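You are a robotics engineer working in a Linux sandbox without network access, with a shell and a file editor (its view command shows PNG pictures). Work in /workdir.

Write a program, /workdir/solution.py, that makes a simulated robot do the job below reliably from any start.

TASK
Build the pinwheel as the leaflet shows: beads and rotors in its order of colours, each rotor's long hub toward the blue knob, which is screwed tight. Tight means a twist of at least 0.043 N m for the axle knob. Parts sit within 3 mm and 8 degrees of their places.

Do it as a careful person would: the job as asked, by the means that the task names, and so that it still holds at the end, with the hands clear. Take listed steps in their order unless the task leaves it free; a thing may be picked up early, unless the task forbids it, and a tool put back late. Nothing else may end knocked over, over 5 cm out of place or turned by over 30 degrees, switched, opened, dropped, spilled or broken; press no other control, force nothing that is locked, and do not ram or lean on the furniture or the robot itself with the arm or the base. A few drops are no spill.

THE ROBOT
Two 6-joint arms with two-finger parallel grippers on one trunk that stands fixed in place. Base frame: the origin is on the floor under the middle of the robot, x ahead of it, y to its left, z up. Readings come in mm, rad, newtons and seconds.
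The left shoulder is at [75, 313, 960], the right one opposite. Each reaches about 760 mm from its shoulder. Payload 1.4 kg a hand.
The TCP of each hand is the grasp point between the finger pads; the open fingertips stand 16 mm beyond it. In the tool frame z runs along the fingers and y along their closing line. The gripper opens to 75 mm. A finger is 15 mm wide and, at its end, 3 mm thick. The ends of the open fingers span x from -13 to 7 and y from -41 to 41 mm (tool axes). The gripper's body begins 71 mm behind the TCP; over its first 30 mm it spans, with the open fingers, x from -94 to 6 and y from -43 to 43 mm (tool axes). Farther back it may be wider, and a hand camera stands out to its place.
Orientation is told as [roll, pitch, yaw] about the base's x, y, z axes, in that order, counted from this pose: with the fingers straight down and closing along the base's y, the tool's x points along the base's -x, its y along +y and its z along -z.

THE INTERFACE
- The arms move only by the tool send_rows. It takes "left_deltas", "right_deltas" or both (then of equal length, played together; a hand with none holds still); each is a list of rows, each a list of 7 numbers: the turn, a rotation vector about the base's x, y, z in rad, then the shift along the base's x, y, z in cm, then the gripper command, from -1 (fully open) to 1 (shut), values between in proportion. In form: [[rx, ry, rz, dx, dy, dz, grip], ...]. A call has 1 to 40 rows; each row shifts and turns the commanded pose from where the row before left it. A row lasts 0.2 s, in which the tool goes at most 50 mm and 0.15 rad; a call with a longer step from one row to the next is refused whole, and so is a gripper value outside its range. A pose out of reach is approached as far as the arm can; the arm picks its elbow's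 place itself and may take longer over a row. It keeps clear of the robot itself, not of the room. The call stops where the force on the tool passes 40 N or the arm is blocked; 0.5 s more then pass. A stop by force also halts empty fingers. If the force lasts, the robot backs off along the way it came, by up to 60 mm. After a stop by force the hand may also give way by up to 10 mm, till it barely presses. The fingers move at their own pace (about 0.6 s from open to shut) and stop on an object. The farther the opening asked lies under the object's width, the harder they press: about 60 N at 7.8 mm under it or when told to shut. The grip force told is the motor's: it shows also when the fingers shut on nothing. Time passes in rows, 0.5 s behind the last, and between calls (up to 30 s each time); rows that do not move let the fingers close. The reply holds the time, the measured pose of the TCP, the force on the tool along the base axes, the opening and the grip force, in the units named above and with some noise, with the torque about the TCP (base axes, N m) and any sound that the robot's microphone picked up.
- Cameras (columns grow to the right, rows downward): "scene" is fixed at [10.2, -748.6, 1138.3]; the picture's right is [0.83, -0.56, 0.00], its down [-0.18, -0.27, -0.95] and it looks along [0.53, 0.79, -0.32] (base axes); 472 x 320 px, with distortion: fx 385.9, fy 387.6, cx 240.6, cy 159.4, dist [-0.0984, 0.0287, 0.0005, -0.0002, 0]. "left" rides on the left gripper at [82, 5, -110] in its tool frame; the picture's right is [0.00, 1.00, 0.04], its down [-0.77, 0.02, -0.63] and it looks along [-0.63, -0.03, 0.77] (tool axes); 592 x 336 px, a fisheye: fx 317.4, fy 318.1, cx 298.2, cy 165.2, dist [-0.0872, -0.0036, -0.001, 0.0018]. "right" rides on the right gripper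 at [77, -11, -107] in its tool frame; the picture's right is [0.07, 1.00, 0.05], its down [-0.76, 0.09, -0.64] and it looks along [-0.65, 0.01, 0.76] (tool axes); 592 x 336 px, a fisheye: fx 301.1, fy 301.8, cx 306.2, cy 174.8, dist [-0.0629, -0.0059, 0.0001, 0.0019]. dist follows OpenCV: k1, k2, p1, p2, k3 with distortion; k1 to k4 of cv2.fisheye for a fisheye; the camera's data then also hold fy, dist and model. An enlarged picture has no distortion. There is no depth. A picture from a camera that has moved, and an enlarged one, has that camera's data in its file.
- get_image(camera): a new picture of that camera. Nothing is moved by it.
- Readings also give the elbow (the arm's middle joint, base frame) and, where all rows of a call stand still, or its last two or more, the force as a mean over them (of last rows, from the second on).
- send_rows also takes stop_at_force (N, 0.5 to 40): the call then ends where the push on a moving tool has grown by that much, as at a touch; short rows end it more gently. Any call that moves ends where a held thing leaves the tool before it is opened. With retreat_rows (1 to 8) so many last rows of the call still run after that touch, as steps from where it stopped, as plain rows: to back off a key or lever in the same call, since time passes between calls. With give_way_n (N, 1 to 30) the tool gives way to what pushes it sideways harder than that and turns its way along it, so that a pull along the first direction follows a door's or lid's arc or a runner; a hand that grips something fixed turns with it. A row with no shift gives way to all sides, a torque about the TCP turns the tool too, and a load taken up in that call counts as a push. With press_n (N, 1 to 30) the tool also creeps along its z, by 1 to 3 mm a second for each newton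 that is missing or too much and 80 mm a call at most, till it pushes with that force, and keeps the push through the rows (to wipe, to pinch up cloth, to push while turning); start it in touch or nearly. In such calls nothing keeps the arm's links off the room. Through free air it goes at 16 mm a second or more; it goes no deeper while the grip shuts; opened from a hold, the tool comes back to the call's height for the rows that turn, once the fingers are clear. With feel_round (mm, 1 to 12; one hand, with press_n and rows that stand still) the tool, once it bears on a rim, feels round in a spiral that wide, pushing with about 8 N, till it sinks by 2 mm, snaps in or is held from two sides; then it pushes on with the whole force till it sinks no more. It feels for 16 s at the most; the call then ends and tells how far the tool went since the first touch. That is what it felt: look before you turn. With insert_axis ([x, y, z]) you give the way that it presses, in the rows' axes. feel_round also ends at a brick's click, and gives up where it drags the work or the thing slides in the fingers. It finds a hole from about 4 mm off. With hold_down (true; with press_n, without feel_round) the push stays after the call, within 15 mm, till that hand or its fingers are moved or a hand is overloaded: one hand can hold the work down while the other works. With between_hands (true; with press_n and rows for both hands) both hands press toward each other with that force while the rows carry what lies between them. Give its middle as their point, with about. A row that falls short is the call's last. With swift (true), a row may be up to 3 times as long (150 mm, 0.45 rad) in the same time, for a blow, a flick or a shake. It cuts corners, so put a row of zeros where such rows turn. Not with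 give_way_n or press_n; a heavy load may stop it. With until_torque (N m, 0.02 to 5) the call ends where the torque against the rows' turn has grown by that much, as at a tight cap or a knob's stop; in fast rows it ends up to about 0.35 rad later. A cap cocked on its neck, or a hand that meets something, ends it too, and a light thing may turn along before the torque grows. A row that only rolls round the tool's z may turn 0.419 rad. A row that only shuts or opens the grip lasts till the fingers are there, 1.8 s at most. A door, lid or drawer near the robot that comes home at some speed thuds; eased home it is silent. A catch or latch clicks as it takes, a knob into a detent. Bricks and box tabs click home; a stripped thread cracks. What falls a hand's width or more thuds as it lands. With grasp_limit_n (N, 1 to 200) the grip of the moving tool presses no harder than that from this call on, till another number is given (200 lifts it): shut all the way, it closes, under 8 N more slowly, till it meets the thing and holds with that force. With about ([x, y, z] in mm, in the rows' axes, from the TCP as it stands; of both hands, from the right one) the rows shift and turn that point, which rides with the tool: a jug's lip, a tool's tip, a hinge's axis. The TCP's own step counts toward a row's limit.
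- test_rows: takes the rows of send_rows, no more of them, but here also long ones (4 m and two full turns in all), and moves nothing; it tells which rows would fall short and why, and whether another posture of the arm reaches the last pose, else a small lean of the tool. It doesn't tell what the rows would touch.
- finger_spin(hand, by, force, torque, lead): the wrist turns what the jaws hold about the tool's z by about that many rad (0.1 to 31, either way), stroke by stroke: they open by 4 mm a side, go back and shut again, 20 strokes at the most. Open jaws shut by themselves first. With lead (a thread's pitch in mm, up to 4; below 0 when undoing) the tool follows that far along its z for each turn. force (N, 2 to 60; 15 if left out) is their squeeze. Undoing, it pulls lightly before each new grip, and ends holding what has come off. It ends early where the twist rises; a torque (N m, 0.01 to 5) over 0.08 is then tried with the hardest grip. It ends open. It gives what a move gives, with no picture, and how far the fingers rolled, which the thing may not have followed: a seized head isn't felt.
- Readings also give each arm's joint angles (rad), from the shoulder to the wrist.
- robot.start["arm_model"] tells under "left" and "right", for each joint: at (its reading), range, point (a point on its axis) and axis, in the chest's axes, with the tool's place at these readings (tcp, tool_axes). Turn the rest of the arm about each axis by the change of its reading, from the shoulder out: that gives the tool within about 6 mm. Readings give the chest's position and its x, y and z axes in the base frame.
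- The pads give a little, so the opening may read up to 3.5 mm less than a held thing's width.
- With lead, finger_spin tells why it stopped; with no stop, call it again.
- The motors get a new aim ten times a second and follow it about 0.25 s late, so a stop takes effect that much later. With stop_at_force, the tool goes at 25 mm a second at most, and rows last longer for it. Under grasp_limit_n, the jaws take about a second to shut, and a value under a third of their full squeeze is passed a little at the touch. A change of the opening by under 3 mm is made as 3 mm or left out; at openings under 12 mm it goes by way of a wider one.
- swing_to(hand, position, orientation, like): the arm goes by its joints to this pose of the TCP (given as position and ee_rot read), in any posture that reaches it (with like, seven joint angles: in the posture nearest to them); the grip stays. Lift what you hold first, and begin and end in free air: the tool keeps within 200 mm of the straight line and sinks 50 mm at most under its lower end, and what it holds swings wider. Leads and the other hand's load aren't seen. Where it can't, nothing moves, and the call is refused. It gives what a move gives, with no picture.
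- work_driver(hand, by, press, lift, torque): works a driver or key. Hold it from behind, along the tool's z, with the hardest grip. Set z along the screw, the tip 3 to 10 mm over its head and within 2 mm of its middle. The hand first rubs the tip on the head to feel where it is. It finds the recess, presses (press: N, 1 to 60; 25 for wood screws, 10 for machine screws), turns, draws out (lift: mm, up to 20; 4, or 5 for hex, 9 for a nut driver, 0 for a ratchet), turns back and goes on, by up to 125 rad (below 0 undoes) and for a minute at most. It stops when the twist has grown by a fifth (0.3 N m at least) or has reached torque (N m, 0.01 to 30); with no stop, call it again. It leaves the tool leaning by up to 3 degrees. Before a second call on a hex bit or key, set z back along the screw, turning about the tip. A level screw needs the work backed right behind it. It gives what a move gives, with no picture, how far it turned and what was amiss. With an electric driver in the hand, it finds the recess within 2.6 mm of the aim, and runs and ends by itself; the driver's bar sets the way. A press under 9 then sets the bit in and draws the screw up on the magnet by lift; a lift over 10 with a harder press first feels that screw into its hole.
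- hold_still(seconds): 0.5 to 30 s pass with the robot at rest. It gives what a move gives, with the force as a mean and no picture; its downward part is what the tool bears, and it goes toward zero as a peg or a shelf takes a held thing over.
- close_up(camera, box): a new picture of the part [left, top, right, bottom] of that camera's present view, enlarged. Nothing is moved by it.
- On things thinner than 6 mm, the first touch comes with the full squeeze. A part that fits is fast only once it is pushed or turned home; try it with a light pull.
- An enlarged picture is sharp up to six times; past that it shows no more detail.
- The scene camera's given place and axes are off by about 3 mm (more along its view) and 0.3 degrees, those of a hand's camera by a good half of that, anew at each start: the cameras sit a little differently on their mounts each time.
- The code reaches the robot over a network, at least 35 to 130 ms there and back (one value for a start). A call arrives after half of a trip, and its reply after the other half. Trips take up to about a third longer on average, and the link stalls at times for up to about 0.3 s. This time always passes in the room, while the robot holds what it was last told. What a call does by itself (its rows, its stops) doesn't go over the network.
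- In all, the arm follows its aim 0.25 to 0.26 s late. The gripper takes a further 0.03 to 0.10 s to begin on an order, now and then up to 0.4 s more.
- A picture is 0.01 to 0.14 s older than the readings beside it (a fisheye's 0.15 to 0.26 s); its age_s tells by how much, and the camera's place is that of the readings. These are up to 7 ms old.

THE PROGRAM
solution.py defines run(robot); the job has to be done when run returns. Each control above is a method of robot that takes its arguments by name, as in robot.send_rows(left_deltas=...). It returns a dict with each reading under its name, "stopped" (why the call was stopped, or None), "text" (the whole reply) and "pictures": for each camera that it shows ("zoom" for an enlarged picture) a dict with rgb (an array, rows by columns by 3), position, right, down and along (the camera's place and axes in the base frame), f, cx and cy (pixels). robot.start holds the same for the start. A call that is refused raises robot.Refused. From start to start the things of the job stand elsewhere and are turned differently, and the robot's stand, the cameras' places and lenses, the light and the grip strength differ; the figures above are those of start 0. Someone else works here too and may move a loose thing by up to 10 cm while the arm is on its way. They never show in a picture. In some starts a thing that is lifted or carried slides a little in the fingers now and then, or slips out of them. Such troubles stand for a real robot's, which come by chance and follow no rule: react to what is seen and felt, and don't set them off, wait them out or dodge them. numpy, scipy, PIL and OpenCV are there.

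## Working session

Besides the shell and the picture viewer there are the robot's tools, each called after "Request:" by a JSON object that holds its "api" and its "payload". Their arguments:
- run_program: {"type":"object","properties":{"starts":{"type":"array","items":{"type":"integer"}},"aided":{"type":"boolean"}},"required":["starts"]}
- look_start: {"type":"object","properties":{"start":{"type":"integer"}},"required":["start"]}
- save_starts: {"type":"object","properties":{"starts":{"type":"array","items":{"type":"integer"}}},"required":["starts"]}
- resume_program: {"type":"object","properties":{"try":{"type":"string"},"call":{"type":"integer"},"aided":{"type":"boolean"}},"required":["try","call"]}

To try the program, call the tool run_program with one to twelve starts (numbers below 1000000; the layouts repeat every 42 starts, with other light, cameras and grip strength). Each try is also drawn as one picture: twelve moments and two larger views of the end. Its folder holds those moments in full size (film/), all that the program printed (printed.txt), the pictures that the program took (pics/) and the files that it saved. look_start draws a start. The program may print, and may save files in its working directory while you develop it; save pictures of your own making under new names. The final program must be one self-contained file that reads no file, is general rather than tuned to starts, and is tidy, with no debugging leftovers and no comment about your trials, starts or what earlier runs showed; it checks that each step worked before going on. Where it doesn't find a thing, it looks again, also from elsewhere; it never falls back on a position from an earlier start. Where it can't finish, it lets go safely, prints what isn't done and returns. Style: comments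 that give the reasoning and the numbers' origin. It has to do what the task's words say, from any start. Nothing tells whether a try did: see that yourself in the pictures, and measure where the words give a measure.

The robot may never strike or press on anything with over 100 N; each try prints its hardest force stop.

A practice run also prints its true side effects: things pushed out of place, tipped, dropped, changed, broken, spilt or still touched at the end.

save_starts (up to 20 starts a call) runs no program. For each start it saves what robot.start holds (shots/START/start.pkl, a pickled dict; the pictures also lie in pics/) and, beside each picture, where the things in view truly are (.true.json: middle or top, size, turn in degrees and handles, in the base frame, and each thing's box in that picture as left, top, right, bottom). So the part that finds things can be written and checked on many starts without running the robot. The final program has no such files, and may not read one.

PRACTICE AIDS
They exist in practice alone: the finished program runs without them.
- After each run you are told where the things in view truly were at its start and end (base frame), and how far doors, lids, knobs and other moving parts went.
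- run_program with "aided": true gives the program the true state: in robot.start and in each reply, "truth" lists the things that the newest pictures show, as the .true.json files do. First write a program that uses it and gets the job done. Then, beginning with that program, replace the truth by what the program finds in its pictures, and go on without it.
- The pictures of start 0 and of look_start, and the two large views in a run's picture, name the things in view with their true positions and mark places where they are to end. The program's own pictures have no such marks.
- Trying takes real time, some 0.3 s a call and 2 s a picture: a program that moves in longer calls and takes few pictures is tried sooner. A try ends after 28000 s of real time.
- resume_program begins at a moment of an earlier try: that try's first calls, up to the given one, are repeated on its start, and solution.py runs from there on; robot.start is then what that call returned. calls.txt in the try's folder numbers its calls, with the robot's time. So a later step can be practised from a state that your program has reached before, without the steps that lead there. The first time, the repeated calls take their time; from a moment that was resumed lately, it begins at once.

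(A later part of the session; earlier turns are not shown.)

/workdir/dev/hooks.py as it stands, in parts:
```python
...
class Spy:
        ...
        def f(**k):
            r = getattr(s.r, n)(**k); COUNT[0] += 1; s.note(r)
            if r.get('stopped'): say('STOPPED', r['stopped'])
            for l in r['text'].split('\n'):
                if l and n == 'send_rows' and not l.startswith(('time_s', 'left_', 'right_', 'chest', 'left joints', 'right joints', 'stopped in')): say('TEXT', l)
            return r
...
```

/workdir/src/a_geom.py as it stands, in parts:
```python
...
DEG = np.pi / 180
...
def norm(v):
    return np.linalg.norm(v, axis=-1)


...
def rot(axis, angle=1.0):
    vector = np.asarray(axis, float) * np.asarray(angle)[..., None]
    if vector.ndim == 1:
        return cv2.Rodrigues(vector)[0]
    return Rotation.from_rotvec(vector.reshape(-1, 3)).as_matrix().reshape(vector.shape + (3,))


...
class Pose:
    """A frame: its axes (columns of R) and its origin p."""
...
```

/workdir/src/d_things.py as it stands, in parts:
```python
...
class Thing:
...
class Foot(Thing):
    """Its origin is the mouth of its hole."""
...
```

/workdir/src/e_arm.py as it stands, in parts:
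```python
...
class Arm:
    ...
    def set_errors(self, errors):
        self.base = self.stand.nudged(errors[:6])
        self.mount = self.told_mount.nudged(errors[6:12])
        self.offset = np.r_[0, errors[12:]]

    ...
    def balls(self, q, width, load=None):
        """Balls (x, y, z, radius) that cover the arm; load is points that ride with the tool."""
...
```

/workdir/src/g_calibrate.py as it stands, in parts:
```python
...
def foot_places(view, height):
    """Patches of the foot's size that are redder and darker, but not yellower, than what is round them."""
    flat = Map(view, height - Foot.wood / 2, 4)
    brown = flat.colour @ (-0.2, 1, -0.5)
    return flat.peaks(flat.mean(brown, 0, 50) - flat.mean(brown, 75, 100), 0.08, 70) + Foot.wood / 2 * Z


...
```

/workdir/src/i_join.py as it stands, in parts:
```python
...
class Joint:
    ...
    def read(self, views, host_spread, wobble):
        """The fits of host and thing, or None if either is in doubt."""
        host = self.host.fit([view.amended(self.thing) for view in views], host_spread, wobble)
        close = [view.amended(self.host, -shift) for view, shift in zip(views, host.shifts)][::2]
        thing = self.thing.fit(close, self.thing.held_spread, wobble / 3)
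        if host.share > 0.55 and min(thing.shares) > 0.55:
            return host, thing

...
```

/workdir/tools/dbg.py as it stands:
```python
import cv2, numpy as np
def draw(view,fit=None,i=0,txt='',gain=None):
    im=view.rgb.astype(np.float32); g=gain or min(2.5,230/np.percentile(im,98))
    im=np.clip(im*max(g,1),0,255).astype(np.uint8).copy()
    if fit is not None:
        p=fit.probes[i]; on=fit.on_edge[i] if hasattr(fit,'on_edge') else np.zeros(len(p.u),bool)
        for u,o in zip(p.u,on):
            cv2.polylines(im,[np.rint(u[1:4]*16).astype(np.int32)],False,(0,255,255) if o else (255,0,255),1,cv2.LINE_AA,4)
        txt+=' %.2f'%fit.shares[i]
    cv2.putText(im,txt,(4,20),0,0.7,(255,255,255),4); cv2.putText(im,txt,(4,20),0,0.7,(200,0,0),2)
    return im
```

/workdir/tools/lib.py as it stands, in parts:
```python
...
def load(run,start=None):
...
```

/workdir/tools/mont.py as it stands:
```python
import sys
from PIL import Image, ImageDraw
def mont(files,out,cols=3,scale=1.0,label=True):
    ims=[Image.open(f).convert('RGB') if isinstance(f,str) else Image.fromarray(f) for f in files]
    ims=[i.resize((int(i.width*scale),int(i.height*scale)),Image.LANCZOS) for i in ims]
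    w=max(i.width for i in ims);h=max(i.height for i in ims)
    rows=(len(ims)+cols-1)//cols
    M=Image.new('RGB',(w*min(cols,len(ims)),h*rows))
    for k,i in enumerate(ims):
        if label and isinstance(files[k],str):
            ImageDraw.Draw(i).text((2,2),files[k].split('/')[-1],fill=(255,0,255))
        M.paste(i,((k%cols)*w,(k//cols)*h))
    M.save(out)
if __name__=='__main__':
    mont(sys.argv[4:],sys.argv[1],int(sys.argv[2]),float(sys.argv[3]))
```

Request:
{"api": "run_program", "payload": {"starts": [3,5,6,9,10,11,13,16,17,19], "aided": true}}

```text
start 3: the program ran to its end; ended at 277 s after 117 calls; force stops 0; side effects: none; picture: runs/040_start3/film.png
truly, at the start (base frame, mm): pinwheel foot middle [527.0, -79.0, 762.0], turned -138.0 degrees; square stick middle [484.0, 90.0, 765.0], turned -75.0 degrees; axle block middle [452.0, 151.0, 768.0], turned -109.0 degrees; pinwheel rotor middle [591.0, -259.0, 764.0], turned -129.0 degrees; large bead middle [580.0, 345.0, 761.0], turned 14.0 degrees; pinwheel rotor middle [509.0, -399.0, 764.0], turned -56.0 degrees; large bead middle [445.0, 261.0, 766.0], turned 139.0 degrees; pinwheel rotor middle [451.0, -252.0, 764.0], turned 21.0 degrees; large bead middle [359.0, 352.0, 761.0], turned 72.0 degrees; axle spacer middle [336.0, 220.0, 756.0], turned -6.0 degrees; axle spacer middle [369.0, 117.0, 756.0], turned 68.0 degrees; axle knob middle [594.0, -391.0, 758.0], turned -38.0 degrees; stick parts tray middle [452.0, 178.0, 757.0], turned -70.0 degrees; rotor tray middle [555.0, -328.0, 754.0], turned -80.0 degrees
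truly, at the end (base frame, mm): pinwheel foot middle [527.0, -79.0, 762.0], turned -138.0 degrees; square stick middle [484.0, 90.0, 765.0], turned -75.0 degrees; axle block middle [452.0, 151.0, 768.0], turned -109.0 degrees; pinwheel rotor middle [591.0, -259.0, 764.0], turned -129.0 degrees; large bead middle [580.0, 345.0, 761.0], turned 14.0 degrees; pinwheel rotor middle [509.0, -399.0, 764.0], turned -56.0 degrees; large bead middle [445.0, 261.0, 766.0], turned 139.0 degrees; pinwheel rotor middle [451.0, -252.0, 764.0], turned 21.0 degrees; large bead middle [359.0, 352.0, 761.0], turned 72.0 degrees; axle spacer middle [336.0, 220.0, 756.0], turned -6.0 degrees; axle spacer middle [369.0, 117.0, 756.0], turned 68.0 degrees; axle knob middle [594.0, -391.0, 758.0], turned -38.0 degrees; stick parts tray middle [452.0, 178.0, 757.0], turned -70.0 degrees; rotor tray middle [555.0, -328.0, 754.0], turned -80.0 degrees
[ 58  149] cal n 24 rms [1.1 0.8 0.8 0.5 0.5 0.5] max 3.3 scale 0.9780 foot [523.9 -77.5 777.3]
[ 58  149] CHECKPOINT cal
[117  277] real 289.11285948753357 18.484299624

start 5: the program ran to its end; ended at 4 s after 1 calls; force stops 0; side effects: none; picture: runs/040_start5/film.png
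truly, at the start (base frame, mm): pinwheel foot middle [485.0, 85.0, 751.0], turned -21.0 degrees; square stick middle [477.0, 258.0, 753.0], turned -81.0 degrees; axle block middle [476.0, 310.0, 755.0], turned -80.0 degrees; pinwheel rotor middle [562.0, -120.0, 754.0], turned -2.0 degrees; large bead middle [541.0, 414.0, 755.0], turned -31.0 degrees; pinwheel rotor middle [446.0, -262.0, 754.0], turned -19.0 degrees; large bead middle [348.0, 496.0, 750.0], turned 144.0 degrees; pinwheel rotor middle [414.0, -131.0, 754.0], turned -108.0 degrees; large bead middle [428.0, 506.0, 750.0], turned 77.0 degrees; axle spacer middle [383.0, 347.0, 745.0], turned -131.0 degrees; axle spacer middle [395.0, 279.0, 745.0], turned -42.0 degrees; axle knob middle [745.0, -259.0, 743.0], turned -21.0 degrees; stick parts tray middle [465.0, 334.0, 746.0], turned -80.0 degrees; rotor tray middle [537.0, -202.0, 744.0], turned -76.0 degrees
truly, at the end (base frame, mm): pinwheel foot middle [485.0, 85.0, 751.0], turned -21.0 degrees; square stick middle [477.0, 258.0, 753.0], turned -81.0 degrees; axle block middle [476.0, 310.0, 755.0], turned -80.0 degrees; pinwheel rotor middle [562.0, -120.0, 754.0], turned -2.0 degrees; large bead middle [541.0, 414.0, 755.0], turned -31.0 degrees; pinwheel rotor middle [446.0, -262.0, 754.0], turned -19.0 degrees; large bead middle [348.0, 496.0, 750.0], turned 144.0 degrees; pinwheel rotor middle [414.0, -131.0, 754.0], turned -108.0 degrees; large bead middle [428.0, 506.0, 750.0], turned 77.0 degrees; axle spacer middle [383.0, 347.0, 745.0], turned -131.0 degrees; axle spacer middle [395.0, 279.0, 745.0], turned -42.0 degrees; axle knob middle [745.0, -259.0, 743.0], turned -21.0 degrees; rotor tray middle [537.0, -202.0, 744.0],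 turned -76.0 degrees; stick parts tray middle [465.0, 334.0, 746.0], turned -80.0 degrees
[  1    4] TEXT left hand out of reach, approached as far as the arm can: row 13 (row 13: the arm would meet the other arm; short by 20.0 mm and 0.087 rad)
Traceback (most recent call last):
  File "solution.py", line 1617, in run
    c = calibrate(room); cal_report(c); foot = c.foot; x, y, _ = foot.pose.p
  File "solution.py", line 1166, in calibrate
    first = [find_foot(room, arm) for arm in room.arms]
             ~~~~~~~~~^^^^^^^^^^^
  File "solution.py", line 1155, in find_foot
    room.go(arm, np.array([inward * yaw * DEG, 0.1, 1.4, pitch, 0, 0]))
    ~~~~~~~^^^^^^^^^^^^^^^^^^^^^^^^^^^^^^^^^^^^^^^^^^^^^^^^^^^^^^^^^^^^
  File "solution.py", line 1001, in go
    raise Trouble(f"the {arm.side} arm was stopped: {stopped}")
<run_path>.Trouble: the left arm was stopped: it fell short
[  1    4] real 2.9180943965911865 0.738808815

start 6: the program ran to its end; ended at 258 s after 114 calls; force stops 0; side effects: none; picture: runs/040_start6/film.png
truly, at the start (base frame, mm): pinwheel foot middle [553.0, -158.0, 747.0], turned -84.0 degrees; square stick middle [528.0, 5.0, 747.0], turned 97.0 degrees; axle block middle [505.0, 89.0, 751.0], turned -66.0 degrees; pinwheel rotor middle [515.0, -352.0, 749.0], turned 35.0 degrees; large bead middle [690.0, 176.0, 746.0], turned -150.0 degrees; pinwheel rotor middle [385.0, -504.0, 749.0], turned -55.0 degrees; large bead middle [552.0, 285.0, 746.0], turned -25.0 degrees; pinwheel rotor middle [373.0, -317.0, 749.0], turned 144.0 degrees; large bead middle [421.0, 297.0, 746.0], turned 3.0 degrees; axle spacer middle [503.0, 37.0, 741.0], turned 50.0 degrees; axle spacer middle [373.0, 98.0, 736.0], turned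 180.0 degrees; axle knob middle [570.0, -444.0, 743.0], turned -75.0 degrees; stick parts tray middle [519.0, 107.0, 742.0], turned -93.0 degrees; rotor tray middle [464.0, -415.0, 739.0], turned -92.0 degrees
truly, at the end (base frame, mm): pinwheel foot middle [553.0, -158.0, 747.0], turned -84.0 degrees; square stick middle [528.0, 5.0, 747.0], turned 97.0 degrees; axle block middle [505.0, 89.0, 751.0], turned -66.0 degrees; pinwheel rotor middle [515.0, -352.0, 749.0], turned 35.0 degrees; large bead middle [690.0, 176.0, 746.0], turned -150.0 degrees; pinwheel rotor middle [385.0, -504.0, 749.0], turned -55.0 degrees; large bead middle [552.0, 285.0, 746.0], turned -25.0 degrees; pinwheel rotor middle [373.0, -317.0, 749.0], turned 144.0 degrees; large bead middle [421.0, 297.0, 746.0], turned 3.0 degrees; axle spacer middle [503.0, 37.0, 741.0], turned 50.0 degrees; axle spacer middle [373.0, 98.0, 736.0], turned 180.0 degrees; axle knob middle [570.0, -444.0, 743.0], turned -75.0 degrees; rotor tray middle [464.0, -415.0, 739.0], turned -92.0 degrees; stick parts tray middle [519.0, 107.0, 742.0], turned -93.0 degrees
[ 55  130] cal n 24 rms [0.9 1.5 1.  1.2 0.5 0.8] max 6.4 scale 0.9972 foot [ 549.9 -160.9  763.5]
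[ 55  130] CHECKPOINT cal
[114  258] real 270.1090762615204 18.613209911

start 9: the program ran to its end; ended at 261 s after 116 calls; force stops 0; side effects: none; picture: runs/040_start9/film.png
truly, at the start (base frame, mm): pinwheel foot middle [560.0, -10.0, 756.0], turned -159.0 degrees; square stick middle [448.0, 166.0, 758.0], turned -97.0 degrees; axle block middle [424.0, 236.0, 760.0], turned -103.0 degrees; pinwheel rotor middle [506.0, -226.0, 758.0], turned 169.0 degrees; large bead middle [520.0, 288.0, 760.0], turned -46.0 degrees; pinwheel rotor middle [400.0, -365.0, 758.0], turned 51.0 degrees; large bead middle [453.0, 340.0, 760.0], turned -61.0 degrees; pinwheel rotor middle [371.0, -236.0, 758.0], turned 64.0 degrees; large bead middle [419.0, 430.0, 755.0], turned -176.0 degrees; axle spacer middle [355.0, 305.0, 750.0], turned -11.0 degrees; axle spacer middle [323.0, 210.0, 750.0], turned 165.0 degrees; axle knob middle [522.0, -345.0, 752.0], turned -135.0 degrees; stick parts tray middle [431.0, 252.0, 750.0], turned -88.0 degrees; rotor tray middle [462.0, -280.0, 748.0], turned -77.0 degrees
truly, at the end (base frame, mm): pinwheel foot middle [560.0, -10.0, 756.0], turned -159.0 degrees; square stick middle [448.0, 166.0, 758.0], turned -97.0 degrees; axle block middle [424.0, 236.0, 760.0], turned -103.0 degrees; pinwheel rotor middle [506.0, -226.0, 758.0], turned 169.0 degrees; large bead middle [520.0, 288.0, 760.0], turned -46.0 degrees; pinwheel rotor middle [400.0, -365.0, 758.0], turned 51.0 degrees; large bead middle [453.0, 340.0, 760.0], turned -61.0 degrees; pinwheel rotor middle [371.0, -236.0, 758.0], turned 64.0 degrees; large bead middle [419.0, 430.0, 755.0], turned -176.0 degrees; axle spacer middle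 [355.0, 305.0, 750.0], turned -11.0 degrees; axle spacer middle [323.0, 210.0, 750.0], turned 165.0 degrees; axle knob middle [522.0, -345.0, 752.0], turned -135.0 degrees; rotor tray middle [462.0, -280.0, 748.0], turned -77.0 degrees; stick parts tray middle [431.0, 252.0, 750.0], turned -88.0 degrees
[ 58  148] cal n 26 rms [1.2 1.  1.1 0.5 0.6 0.7] max 4.2 scale 1.0337 foot [559.9 -22.3 772.6]
[ 58  148] CHECKPOINT cal
[116  260] real 277.58179998397827 19.950463762

start 10: the program ran to its end; ended at 287 s after 114 calls; force stops 0; side effects: none; picture: runs/040_start10/film.png
truly, at the start (base frame, mm): pinwheel foot middle [465.0, -66.0, 763.0], turned -148.0 degrees; square stick middle [401.0, 138.0, 764.0], turned -71.0 degrees; axle block middle [385.0, 205.0, 766.0], turned -71.0 degrees; pinwheel rotor middle [508.0, -251.0, 764.0], turned -41.0 degrees; large bead middle [495.0, 400.0, 762.0], turned 50.0 degrees; pinwheel rotor middle [407.0, -419.0, 764.0], turned 152.0 degrees; large bead middle [373.0, 281.0, 766.0], turned 140.0 degrees; pinwheel rotor middle [366.0, -309.0, 765.0], turned -43.0 degrees; large bead middle [316.0, 401.0, 762.0], turned 54.0 degrees; axle spacer middle [244.0, 237.0, 756.0], turned 156.0 degrees; axle spacer middle [269.0, 160.0, 756.0], turned 2.0 degrees; axle knob middle [658.0, -280.0, 754.0], turned -131.0 degrees; stick parts tray middle [370.0, 228.0, 756.0], turned -71.0 degrees; rotor tray middle [478.0, -320.0, 754.0], turned -78.0 degrees; pinwheel leaflet middle [720.0, 64.0, 879.0], turned -80.0 degrees
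truly, at the end (base frame, mm): pinwheel foot middle [465.0, -66.0, 763.0], turned -148.0 degrees; square stick middle [401.0, 138.0, 764.0], turned -71.0 degrees; axle block middle [385.0, 205.0, 766.0], turned -71.0 degrees; pinwheel rotor middle [508.0, -251.0, 764.0], turned -41.0 degrees; large bead middle [495.0, 400.0, 762.0], turned 50.0 degrees; pinwheel rotor middle [407.0, -419.0, 764.0], turned 152.0 degrees; large bead middle [373.0, 281.0, 766.0], turned 140.0 degrees; pinwheel rotor middle [366.0, -309.0, 765.0], turned -43.0 degrees; large bead middle [316.0, 401.0, 762.0], turned 54.0 degrees; axle spacer middle [244.0, 237.0, 756.0], turned 156.0 degrees; axle spacer middle [269.0, 160.0, 756.0], turned 2.0 degrees; axle knob middle [658.0, -280.0, 754.0], turned -131.0 degrees; stick parts tray middle [370.0, 228.0, 756.0], turned -71.0 degrees; rotor tray middle [478.0, -320.0, 754.0], turned -78.0 degrees
[ 58  159] cal n 25 rms [1.1 1.  0.8 0.5 0.4 0.8] max 3.1 scale 1.0281 foot [454.6 -58.7 782.3]
[ 58  159] CHECKPOINT cal
[114  287] real 299.42773485183716 23.606949374

start 11: the program ran to its end; ended at 22 s after 11 calls; force stops 0; side effects: none; picture: runs/040_start11/film.png
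truly, at the start (base frame, mm): pinwheel foot middle [475.0, -106.0, 753.0], turned 62.0 degrees; square stick middle [427.0, 45.0, 752.0], turned -78.0 degrees; axle block middle [422.0, 93.0, 756.0], turned 84.0 degrees; pinwheel rotor middle [481.0, -330.0, 755.0], turned 16.0 degrees; large bead middle [535.0, 228.0, 757.0], turned -148.0 degrees; pinwheel rotor middle [397.0, -480.0, 755.0], turned 44.0 degrees; large bead middle [351.0, 294.0, 752.0], turned 135.0 degrees; pinwheel rotor middle [357.0, -355.0, 756.0], turned 112.0 degrees; large bead middle [259.0, 211.0, 752.0], turned -11.0 degrees; axle spacer middle [327.0, 61.0, 746.0], turned 151.0 degrees; axle spacer middle [394.0, 173.0, 746.0], turned 175.0 degrees; axle knob middle [477.0, -443.0, 749.0], turned 154.0 degrees; stick parts tray middle [435.0, 122.0, 747.0], turned -90.0 degrees; rotor tray middle [463.0, -397.0, 745.0], turned -84.0 degrees; pinwheel leaflet middle [750.0, -107.0, 870.0], turned -92.0 degrees
truly, at the end (base frame, mm): pinwheel foot middle [475.0, -106.0, 753.0], turned 62.0 degrees; square stick middle [427.0, 45.0, 752.0], turned -78.0 degrees; axle block middle [422.0, 93.0, 756.0], turned 84.0 degrees; pinwheel rotor middle [481.0, -330.0, 755.0], turned 16.0 degrees; large bead middle [535.0, 228.0, 757.0], turned -148.0 degrees; pinwheel rotor middle [397.0, -480.0, 755.0], turned 44.0 degrees; large bead middle [351.0, 294.0, 752.0], turned 135.0 degrees; pinwheel rotor middle [357.0, -355.0, 756.0], turned 112.0 degrees; large bead middle [259.0, 211.0, 752.0], turned -11.0 degrees; axle spacer middle [327.0, 61.0, 746.0], turned 151.0 degrees; axle spacer middle [394.0, 173.0, 746.0], turned 175.0 degrees; axle knob middle [477.0, -443.0, 749.0], turned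 154.0 degrees; rotor tray middle [463.0, -397.0, 745.0], turned -84.0 degrees; pinwheel leaflet middle [750.0, -107.0, 870.0], turned -92.0 degrees
[ 11   22] TEXT left hand out of reach, approached as far as the arm can: row 10 (row 10: the arm would meet the other arm; short by 7.0 mm and 0.07 rad)
[ 11   22] TEXT the right upper arm leant on something, up to 5 N
Traceback (most recent call last):
  File "solution.py", line 1617, in run
    c = calibrate(room); cal_report(c); foot = c.foot; x, y, _ = foot.pose.p
  File "solution.py", line 1179, in calibrate
    calibration.tour(arm, 9, 9.0, 30)
    ~~~~~~~~~~~~~~~~^^^^^^^^^^^^^^^^^
  File "solution.py", line 1128, in tour
    if self.room.go_to_first(arm, [stops.pop(int(norm(stops - arm.q).argmin()))], margin) is not None:
       ~~~~~~~~~~~~~~~~~~~~~^^^^^^^^^^^^^^^^^^^^^^^^^^^^^^^^^^^^^^^^^^^^^^^^^^^^^^^^^^^^^
  File "solution.py", line 1007, in go_to_first
    self.go(arm, goal, margin)
    ~~~~~~~^^^^^^^^^^^^^^^^^^^
  File "solution.py", line 1001, in go
    raise Trouble(f"the {arm.side} arm was stopped: {stopped}")
<run_path>.Trouble: the left arm was stopped: it fell short
[ 11   22] real 29.7510666847229 4.311941318

start 13: the program ran to its end; ended at 18 s after 8 calls; force stops 0; side effects: none; picture: runs/040_start13/film.png
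truly, at the start (base frame, mm): pinwheel foot middle [459.0, -72.0, 748.0], turned -82.0 degrees; square stick middle [419.0, 102.0, 747.0], turned 93.0 degrees; axle block middle [431.0, 186.0, 751.0], turned 120.0 degrees; pinwheel rotor middle [444.0, -280.0, 750.0], turned 149.0 degrees; large bead middle [586.0, 213.0, 747.0], turned -96.0 degrees; pinwheel rotor middle [299.0, -408.0, 750.0], turned -149.0 degrees; large bead middle [428.0, 388.0, 747.0], turned 94.0 degrees; pinwheel rotor middle [339.0, -225.0, 750.0], turned 61.0 degrees; large bead middle [388.0, 315.0, 751.0], turned -46.0 degrees; axle spacer middle [337.0, 168.0, 742.0], turned -77.0 degrees; axle spacer middle [282.0, 213.0, 737.0], turned 139.0 degrees; axle knob middle [507.0, -442.0, 744.0], turned -21.0 degrees; stick parts tray middle [431.0, 206.0, 742.0], turned -96.0 degrees; rotor tray middle [383.0, -320.0, 740.0], turned -94.0 degrees; pinwheel leaflet middle [729.0, -10.0, 865.0], turned -106.0 degrees
truly, at the end (base frame, mm): pinwheel foot middle [459.0, -72.0, 748.0], turned -82.0 degrees; square stick middle [419.0, 102.0, 747.0], turned 93.0 degrees; axle block middle [431.0, 186.0, 751.0], turned 120.0 degrees; pinwheel rotor middle [444.0, -280.0, 750.0], turned 149.0 degrees; large bead middle [586.0, 213.0, 747.0], turned -96.0 degrees; pinwheel rotor middle [299.0, -408.0, 750.0], turned -149.0 degrees; large bead middle [428.0, 388.0, 747.0], turned 94.0 degrees; pinwheel rotor middle [339.0, -225.0, 750.0], turned 61.0 degrees; large bead middle [388.0, 315.0, 751.0], turned -46.0 degrees; axle spacer middle [337.0, 168.0, 742.0], turned -77.0 degrees; axle spacer middle [282.0, 213.0, 737.0], turned 139.0 degrees; axle knob middle [507.0, -442.0, 744.0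], turned -21.0 degrees; rotor tray middle [383.0, -320.0, 740.0], turned -94.0 degrees; pole finial middle [733.0, -285.0, 1409.0], turned -96.0 degrees; small dome middle [734.0, -378.0, 1414.0], turned -96.0 degrees; large dome middle [725.0, -470.0, 1419.0], turned -96.0 degrees
[  8   18] TEXT left hand out of reach, approached as far as the arm can: row 22 (row 22: the arm would meet the other arm; short by 20.0 mm and 0.087 rad)
Traceback (most recent call last):
  File "solution.py", line 1617, in run
    c = calibrate(room); cal_report(c); foot = c.foot; x, y, _ = foot.pose.p
  File "solution.py", line 1179, in calibrate
    calibration.tour(arm, 9, 9.0, 30)
    ~~~~~~~~~~~~~~~~^^^^^^^^^^^^^^^^^
  File "solution.py", line 1128, in tour
    if self.room.go_to_first(arm, [stops.pop(int(norm(stops - arm.q).argmin()))], margin) is not None:
       ~~~~~~~~~~~~~~~~~~~~~^^^^^^^^^^^^^^^^^^^^^^^^^^^^^^^^^^^^^^^^^^^^^^^^^^^^^^^^^^^^^
  File "solution.py", line 1007, in go_to_first
    self.go(arm, goal, margin)
    ~~~~~~~^^^^^^^^^^^^^^^^^^^
  File "solution.py", line 1001, in go
    raise Trouble(f"the {arm.side} arm was stopped: {stopped}")
<run_path>.Trouble: the left arm was stopped: it fell short
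[  8   18] real 20.563499212265015 3.038785686

start 16: the program ran to its end; ended at 271 s after 119 calls; force stops 0; side effects: none; picture: runs/040_start16/film.png
truly, at the start (base frame, mm): pinwheel foot middle [478.0, 0.0, 751.0], turned 163.0 degrees; square stick middle [461.0, 167.0, 754.0], turned 111.0 degrees; axle block middle [444.0, 216.0, 757.0], turned -72.0 degrees; pinwheel rotor middle [522.0, -209.0, 753.0], turned -111.0 degrees; large bead middle [590.0, 351.0, 750.0], turned -14.0 degrees; pinwheel rotor middle [410.0, -386.0, 753.0], turned 94.0 degrees; large bead middle [444.0, 321.0, 756.0], turned -102.0 degrees; pinwheel rotor middle [397.0, -188.0, 753.0], turned -117.0 degrees; large bead middle [441.0, 407.0, 750.0], turned -178.0 degrees; axle spacer middle [430.0, 241.0, 746.0], turned 135.0 degrees; axle spacer middle [303.0, 165.0, 740.0], turned -87.0 degrees; axle knob middle [612.0, -370.0, 748.0], turned 168.0 degrees; stick parts tray middle [431.0, 236.0, 747.0], turned -72.0 degrees; rotor tray middle [484.0, -294.0, 743.0], turned -84.0 degrees; pinwheel leaflet middle [757.0, 43.0, 869.0], turned -79.0 degrees
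truly, at the end (base frame, mm): pinwheel foot middle [478.0, 0.0, 751.0], turned 163.0 degrees; square stick middle [461.0, 167.0, 754.0], turned 111.0 degrees; axle block middle [444.0, 216.0, 757.0], turned -72.0 degrees; pinwheel rotor middle [522.0, -209.0, 753.0], turned -111.0 degrees; large bead middle [590.0, 351.0, 750.0], turned -14.0 degrees; pinwheel rotor middle [410.0, -386.0, 753.0], turned 94.0 degrees; large bead middle [444.0, 321.0, 756.0], turned -102.0 degrees; pinwheel rotor middle [397.0, -188.0, 753.0], turned -117.0 degrees; large bead middle [441.0, 407.0, 750.0], turned -178.0 degrees; axle spacer middle [430.0, 241.0, 746.0], turned 135.0 degrees; axle spacer middle [303.0, 165.0, 740.0], turned -87.0 degrees; axle knob middle [612.0, -370.0, 748.0], turned 168.0 degrees; stick parts tray middle [431.0, 236.0, 747.0], turned -72.0 degrees; rotor tray middle [484.0, -294.0, 743.0], turned -84.0 degrees
[ 61  152] cal n 26 rms [1.  0.8 0.7 0.5 0.7 0.6] max 2.2 scale 0.9868 foot [475.1   5.1 769.1]
[ 61  152] CHECKPOINT cal
[119  271] real 282.2886996269226 20.452920545

start 17: the program ran to its end; ended at 272 s after 116 calls; force stops 0; side effects: none; picture: runs/040_start17/film.png
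truly, at the start (base frame, mm): pinwheel foot middle [503.0, 67.0, 750.0], turned 95.0 degrees; square stick middle [492.0, 257.0, 754.0], turned 106.0 degrees; axle block middle [454.0, 331.0, 757.0], turned 89.0 degrees; pinwheel rotor middle [588.0, -119.0, 752.0], turned -44.0 degrees; large bead middle [557.0, 394.0, 754.0], turned 171.0 degrees; pinwheel rotor middle [481.0, -238.0, 752.0], turned 156.0 degrees; large bead middle [371.0, 512.0, 749.0], turned 28.0 degrees; pinwheel rotor middle [468.0, -94.0, 752.0], turned -122.0 degrees; large bead middle [304.0, 503.0, 749.0], turned -24.0 degrees; axle spacer middle [392.0, 293.0, 745.0], turned 18.0 degrees; axle spacer middle [359.0, 327.0, 745.0], turned -140.0 degrees; axle knob middle [678.0, -240.0, 746.0], turned -133.0 degrees; stick parts tray middle [460.0, 355.0, 746.0], turned -75.0 degrees; rotor tray middle [556.0, -150.0, 742.0], turned -79.0 degrees
truly, at the end (base frame, mm): pinwheel foot middle [503.0, 67.0, 750.0], turned 95.0 degrees; square stick middle [492.0, 257.0, 754.0], turned 106.0 degrees; axle block middle [454.0, 331.0, 757.0], turned 89.0 degrees; pinwheel rotor middle [588.0, -119.0, 752.0], turned -44.0 degrees; large bead middle [557.0, 394.0, 754.0], turned 171.0 degrees; pinwheel rotor middle [481.0, -238.0, 752.0], turned 156.0 degrees; large bead middle [371.0, 512.0, 749.0], turned 28.0 degrees; pinwheel rotor middle [468.0, -94.0, 752.0], turned -122.0 degrees; large bead middle [304.0, 503.0, 749.0], turned -24.0 degrees; axle spacer middle [392.0, 293.0, 745.0], turned 18.0 degrees; axle spacer middle [359.0, 327.0, 745.0], turned -140.0 degrees; axle knob middle [678.0, -240.0, 746.0], turned -133.0 degrees; stick parts tray middle [460.0, 355.0, 746.0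], turned -75.0 degrees; rotor tray middle [556.0, -150.0, 742.0], turned -79.0 degrees
[ 58  157] cal n 26 rms [0.9 1.4 0.8 0.4 0.7 1. ] max 5.6 scale 0.9805 foot [498.7  66.5 767.7]
[ 58  157] CHECKPOINT cal
[116  272] real 284.36905813217163 20.397916449

start 19: the program ran to its end; ended at 272 s after 115 calls; force stops 0; side effects: none; picture: runs/040_start19/film.png
truly, at the start (base frame, mm): pinwheel foot middle [461.0, 12.0, 762.0], turned -25.0 degrees; square stick middle [425.0, 149.0, 764.0], turned 83.0 degrees; axle block middle [438.0, 208.0, 766.0], turned -97.0 degrees; pinwheel rotor middle [479.0, -245.0, 764.0], turned -148.0 degrees; large bead middle [516.0, 270.0, 766.0], turned 177.0 degrees; pinwheel rotor middle [353.0, -378.0, 764.0], turned -145.0 degrees; large bead middle [438.0, 411.0, 761.0], turned -38.0 degrees; pinwheel rotor middle [308.0, -277.0, 765.0], turned -68.0 degrees; large bead middle [315.0, 415.0, 761.0], turned 137.0 degrees; axle spacer middle [358.0, 231.0, 756.0], turned 66.0 degrees; axle spacer middle [341.0, 203.0, 756.0], turned 65.0 degrees; axle knob middle [430.0, -423.0, 758.0], turned 139.0 degrees; stick parts tray middle [435.0, 232.0, 757.0], turned -97.0 degrees; rotor tray middle [410.0, -303.0, 754.0], turned -91.0 degrees
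truly, at the end (base frame, mm): pinwheel foot middle [461.0, 12.0, 762.0], turned -25.0 degrees; square stick middle [425.0, 149.0, 764.0], turned 83.0 degrees; axle block middle [438.0, 208.0, 766.0], turned -97.0 degrees; pinwheel rotor middle [479.0, -245.0, 764.0], turned -148.0 degrees; large bead middle [516.0, 270.0, 766.0], turned 177.0 degrees; pinwheel rotor middle [353.0, -378.0, 764.0], turned -145.0 degrees; large bead middle [438.0, 411.0, 761.0], turned -38.0 degrees; pinwheel rotor middle [308.0, -277.0, 765.0], turned -68.0 degrees; large bead middle [315.0, 415.0, 761.0], turned 137.0 degrees; axle spacer middle [358.0, 231.0, 756.0], turned 66.0 degrees; axle spacer middle [341.0, 203.0, 756.0], turned 65.0 degrees; axle knob middle [430.0, -423.0, 758.0], turned 139.0 degrees; rotor tray middle [410.0, -303.0, 754.0], turned -91.0 degrees; stick parts tray middle [435.0, 232.0, 757.0], turned -97.0 degrees
[ 57  153] cal n 26 rms [1.1 1.6 0.6 0.7 0.7 0.8] max 6.4 scale 0.9973 foot [463.7  18.2 778.6]
[ 57  153] CHECKPOINT cal
[115  272] real 287.00613832473755 18.813706229
```

```bash
cd /workdir && python - <<'E'
exec(open('/workdir/tools/lib.py').read())
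for s in (5,11,13):
    room,V,L=load('040_start%d'%s)
    for w in L['wrench']:
        a=getattr(room,w[1]); prev=a.read; a.read=w[4]
    l,r=room.arms
    print(s,(prev/DEG).round(),(l.read/DEG).round(),(r.read/DEG).round())
    for cal in(1,0):
        if not cal:
            for a in room.arms:a.set_errors(np.zeros(17))
        b,br=l.balls(l.q,75);c,cr=r.balls(r.q,75); d=norm(b[:,None]-c)-br[:,None]-cr; i,j=np.unravel_index(d.argmin(),d.shape); print('  ',d.min().round(),i,j,len(b),b[i],c[j],br[i],cr[j])
E
python tools/mont.py /tmp/a.png 2 1 $(ls runs/040_start11/film/* | tail -2) $(ls runs/040_start13/film/* | tail -2); ls runs/040_start11/film/
```

```text
5 [ 8. 16. 90. 74.  1.  9.] [-31.  -1.  78.  85.  -1.  -2.] [51. 30. 70. 79.  0. 50.]
   -8.0 43 59 68 [ 319.06   81.49 1172.66] [ 345.98   47.22 1161.77] 15.0 38.0
   -8.0 43 59 68 [ 319.06   81.49 1172.66] [ 345.98   47.22 1161.77] 15.0 38.0
11 [-81.  34.  75.  49.   8.  43.] [-85.  32.  77.  32.  29.  19.] [-0.  2. 80. 53. 20. 16.]
   118.0 21 17 68 [ 235.55 -181.84 1122.71] [ 324.2  -300.51 1121.76] 15.0 15.0
   14.0 60 66 68 [ 106.73 -203.59 1132.27] [  85.57 -300.15 1109.89] 42.0 45.0
13 [-35.   5.  80.  86.   1.  -0.] [-85.  31.  76.  34.  10.  60.] [-0. -0. 79. 50. 12. -4.]
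   113.0 60 66 68 [ 144.76 -158.15 1133.97] [  67.56 -340.76 1110.72] 42.0 45.0
   10.0 21 66 68 [ 118.57 -267.72 1062.46] [  79.32 -300.21 1110.1 ] 15.0 45.0
00_0s.png
01_0s.png
02_7s.png
03_7s.png
04_7s.png
05_14s.png
06_14s.png
07_19s.png
08_19s.png
09_19s.png
10_22s.png
11_22s.png
```

View /tmp/a.png

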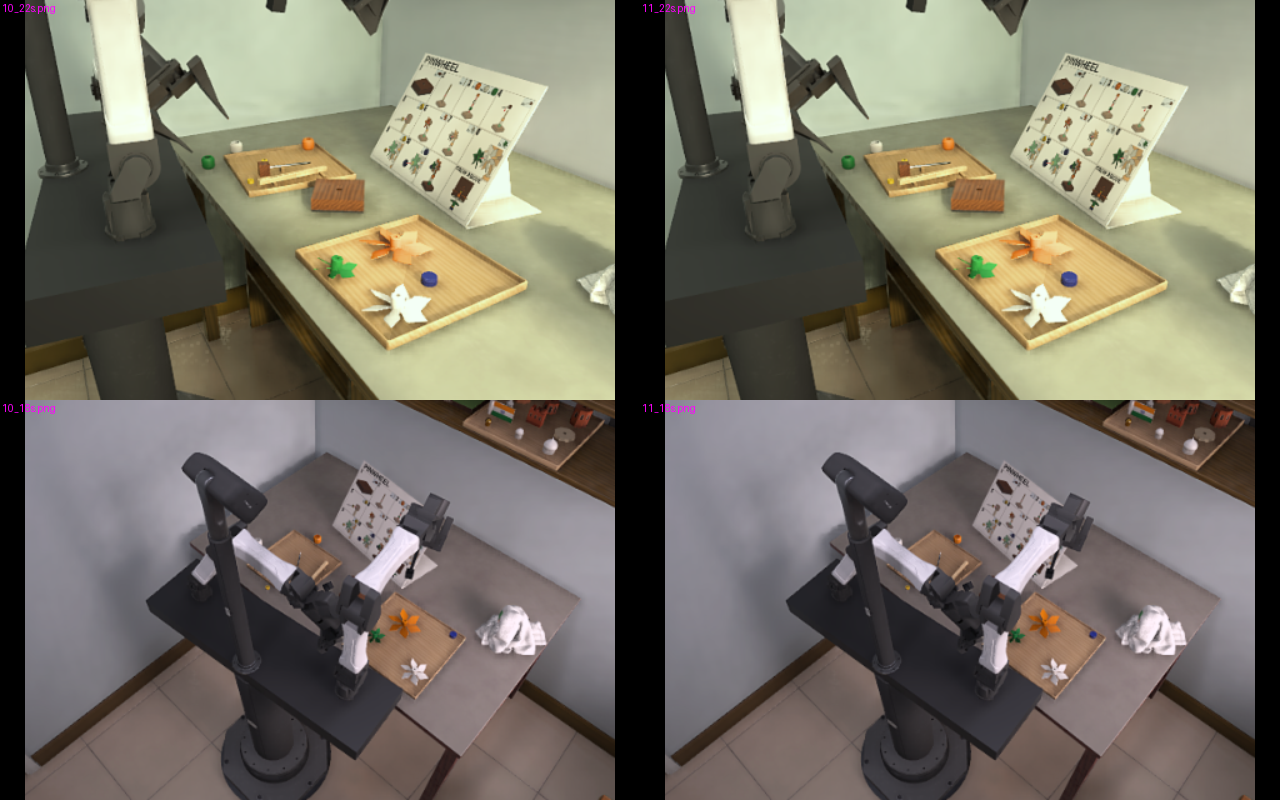

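```bash
cd /workdir && python - <<'E'
exec(open('/workdir/tools/lib.py').read())
ims=[]
for s in (11,13):
    room,V,L=load('040_start%d'%s); Thing.scale=1
    for a in room.arms:a.set_errors(np.zeros(17))
    for v in V:
        v.arm.width=75; v.arm.place(v)
        if v.size[0]!=v.size[1]: P=list(foot_places(v,v.arm.stand.p[2]-150)[:3]); print(P); ims.append(v.rgb); continue
        place=P.pop(0)
        fit=max((Foot(Pose(rot(Z, turn * DEG), place)).fit([v],[8, 8, 20, 0.07, 0.07, 0.1]) for turn in range(0, 90, 15)),key=lambda f:f.score)
        fit = Foot(fit.pose).fit([v], [2, 2, 4, 0.02, 0.02, 0.02])
        print(s,v.side,fit.share,fit.count,fit.pose.p,fit.pose.z); ims.append(draw(v,fit))
mont(ims,'/tmp/a.png',5,.5)
E
```

```text
[array([ 378. , -724. ,  769.1]), array([ 242. , -524. ,  769.1]), array([450. , -72. , 769.1])]
11 left 0.6086956521739131 69 [ 375.22 -737.09  820.5 ] [-0.03  0.14  0.99]
11 left 0.8225806451612904 62 [ 246.53 -510.88  770.15] [ 0.07 -0.19  0.98]
[array([ 462. , -116. ,  769.1]), array([502. , 212. , 769.1]), array([ 430. , -308. ,  769.1])]
11 right 1.0 69 [ 466.15 -112.42  765.21] [0.03 0.   1.  ]
11 left 0.0 0 [502.  212.  769.1] [0. 0. 1.]
[array([ 166. , -688. ,  769.2]), array([446. , -56. , 769.2]), array([ 398. , -252. ,  769.2])]
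13 left 0.7384615384615385 65 [ 159.87 -672.58  831.86] [-0.02 -0.02  1.  ]
[array([474. , -72. , 769.2]), array([ 526. , -476. ,  769.2]), array([154. , 104. , 769.2])]
13 right 1.0 61 [481.7  -72.23 761.69] [-0.05  0.02  1.  ]
```

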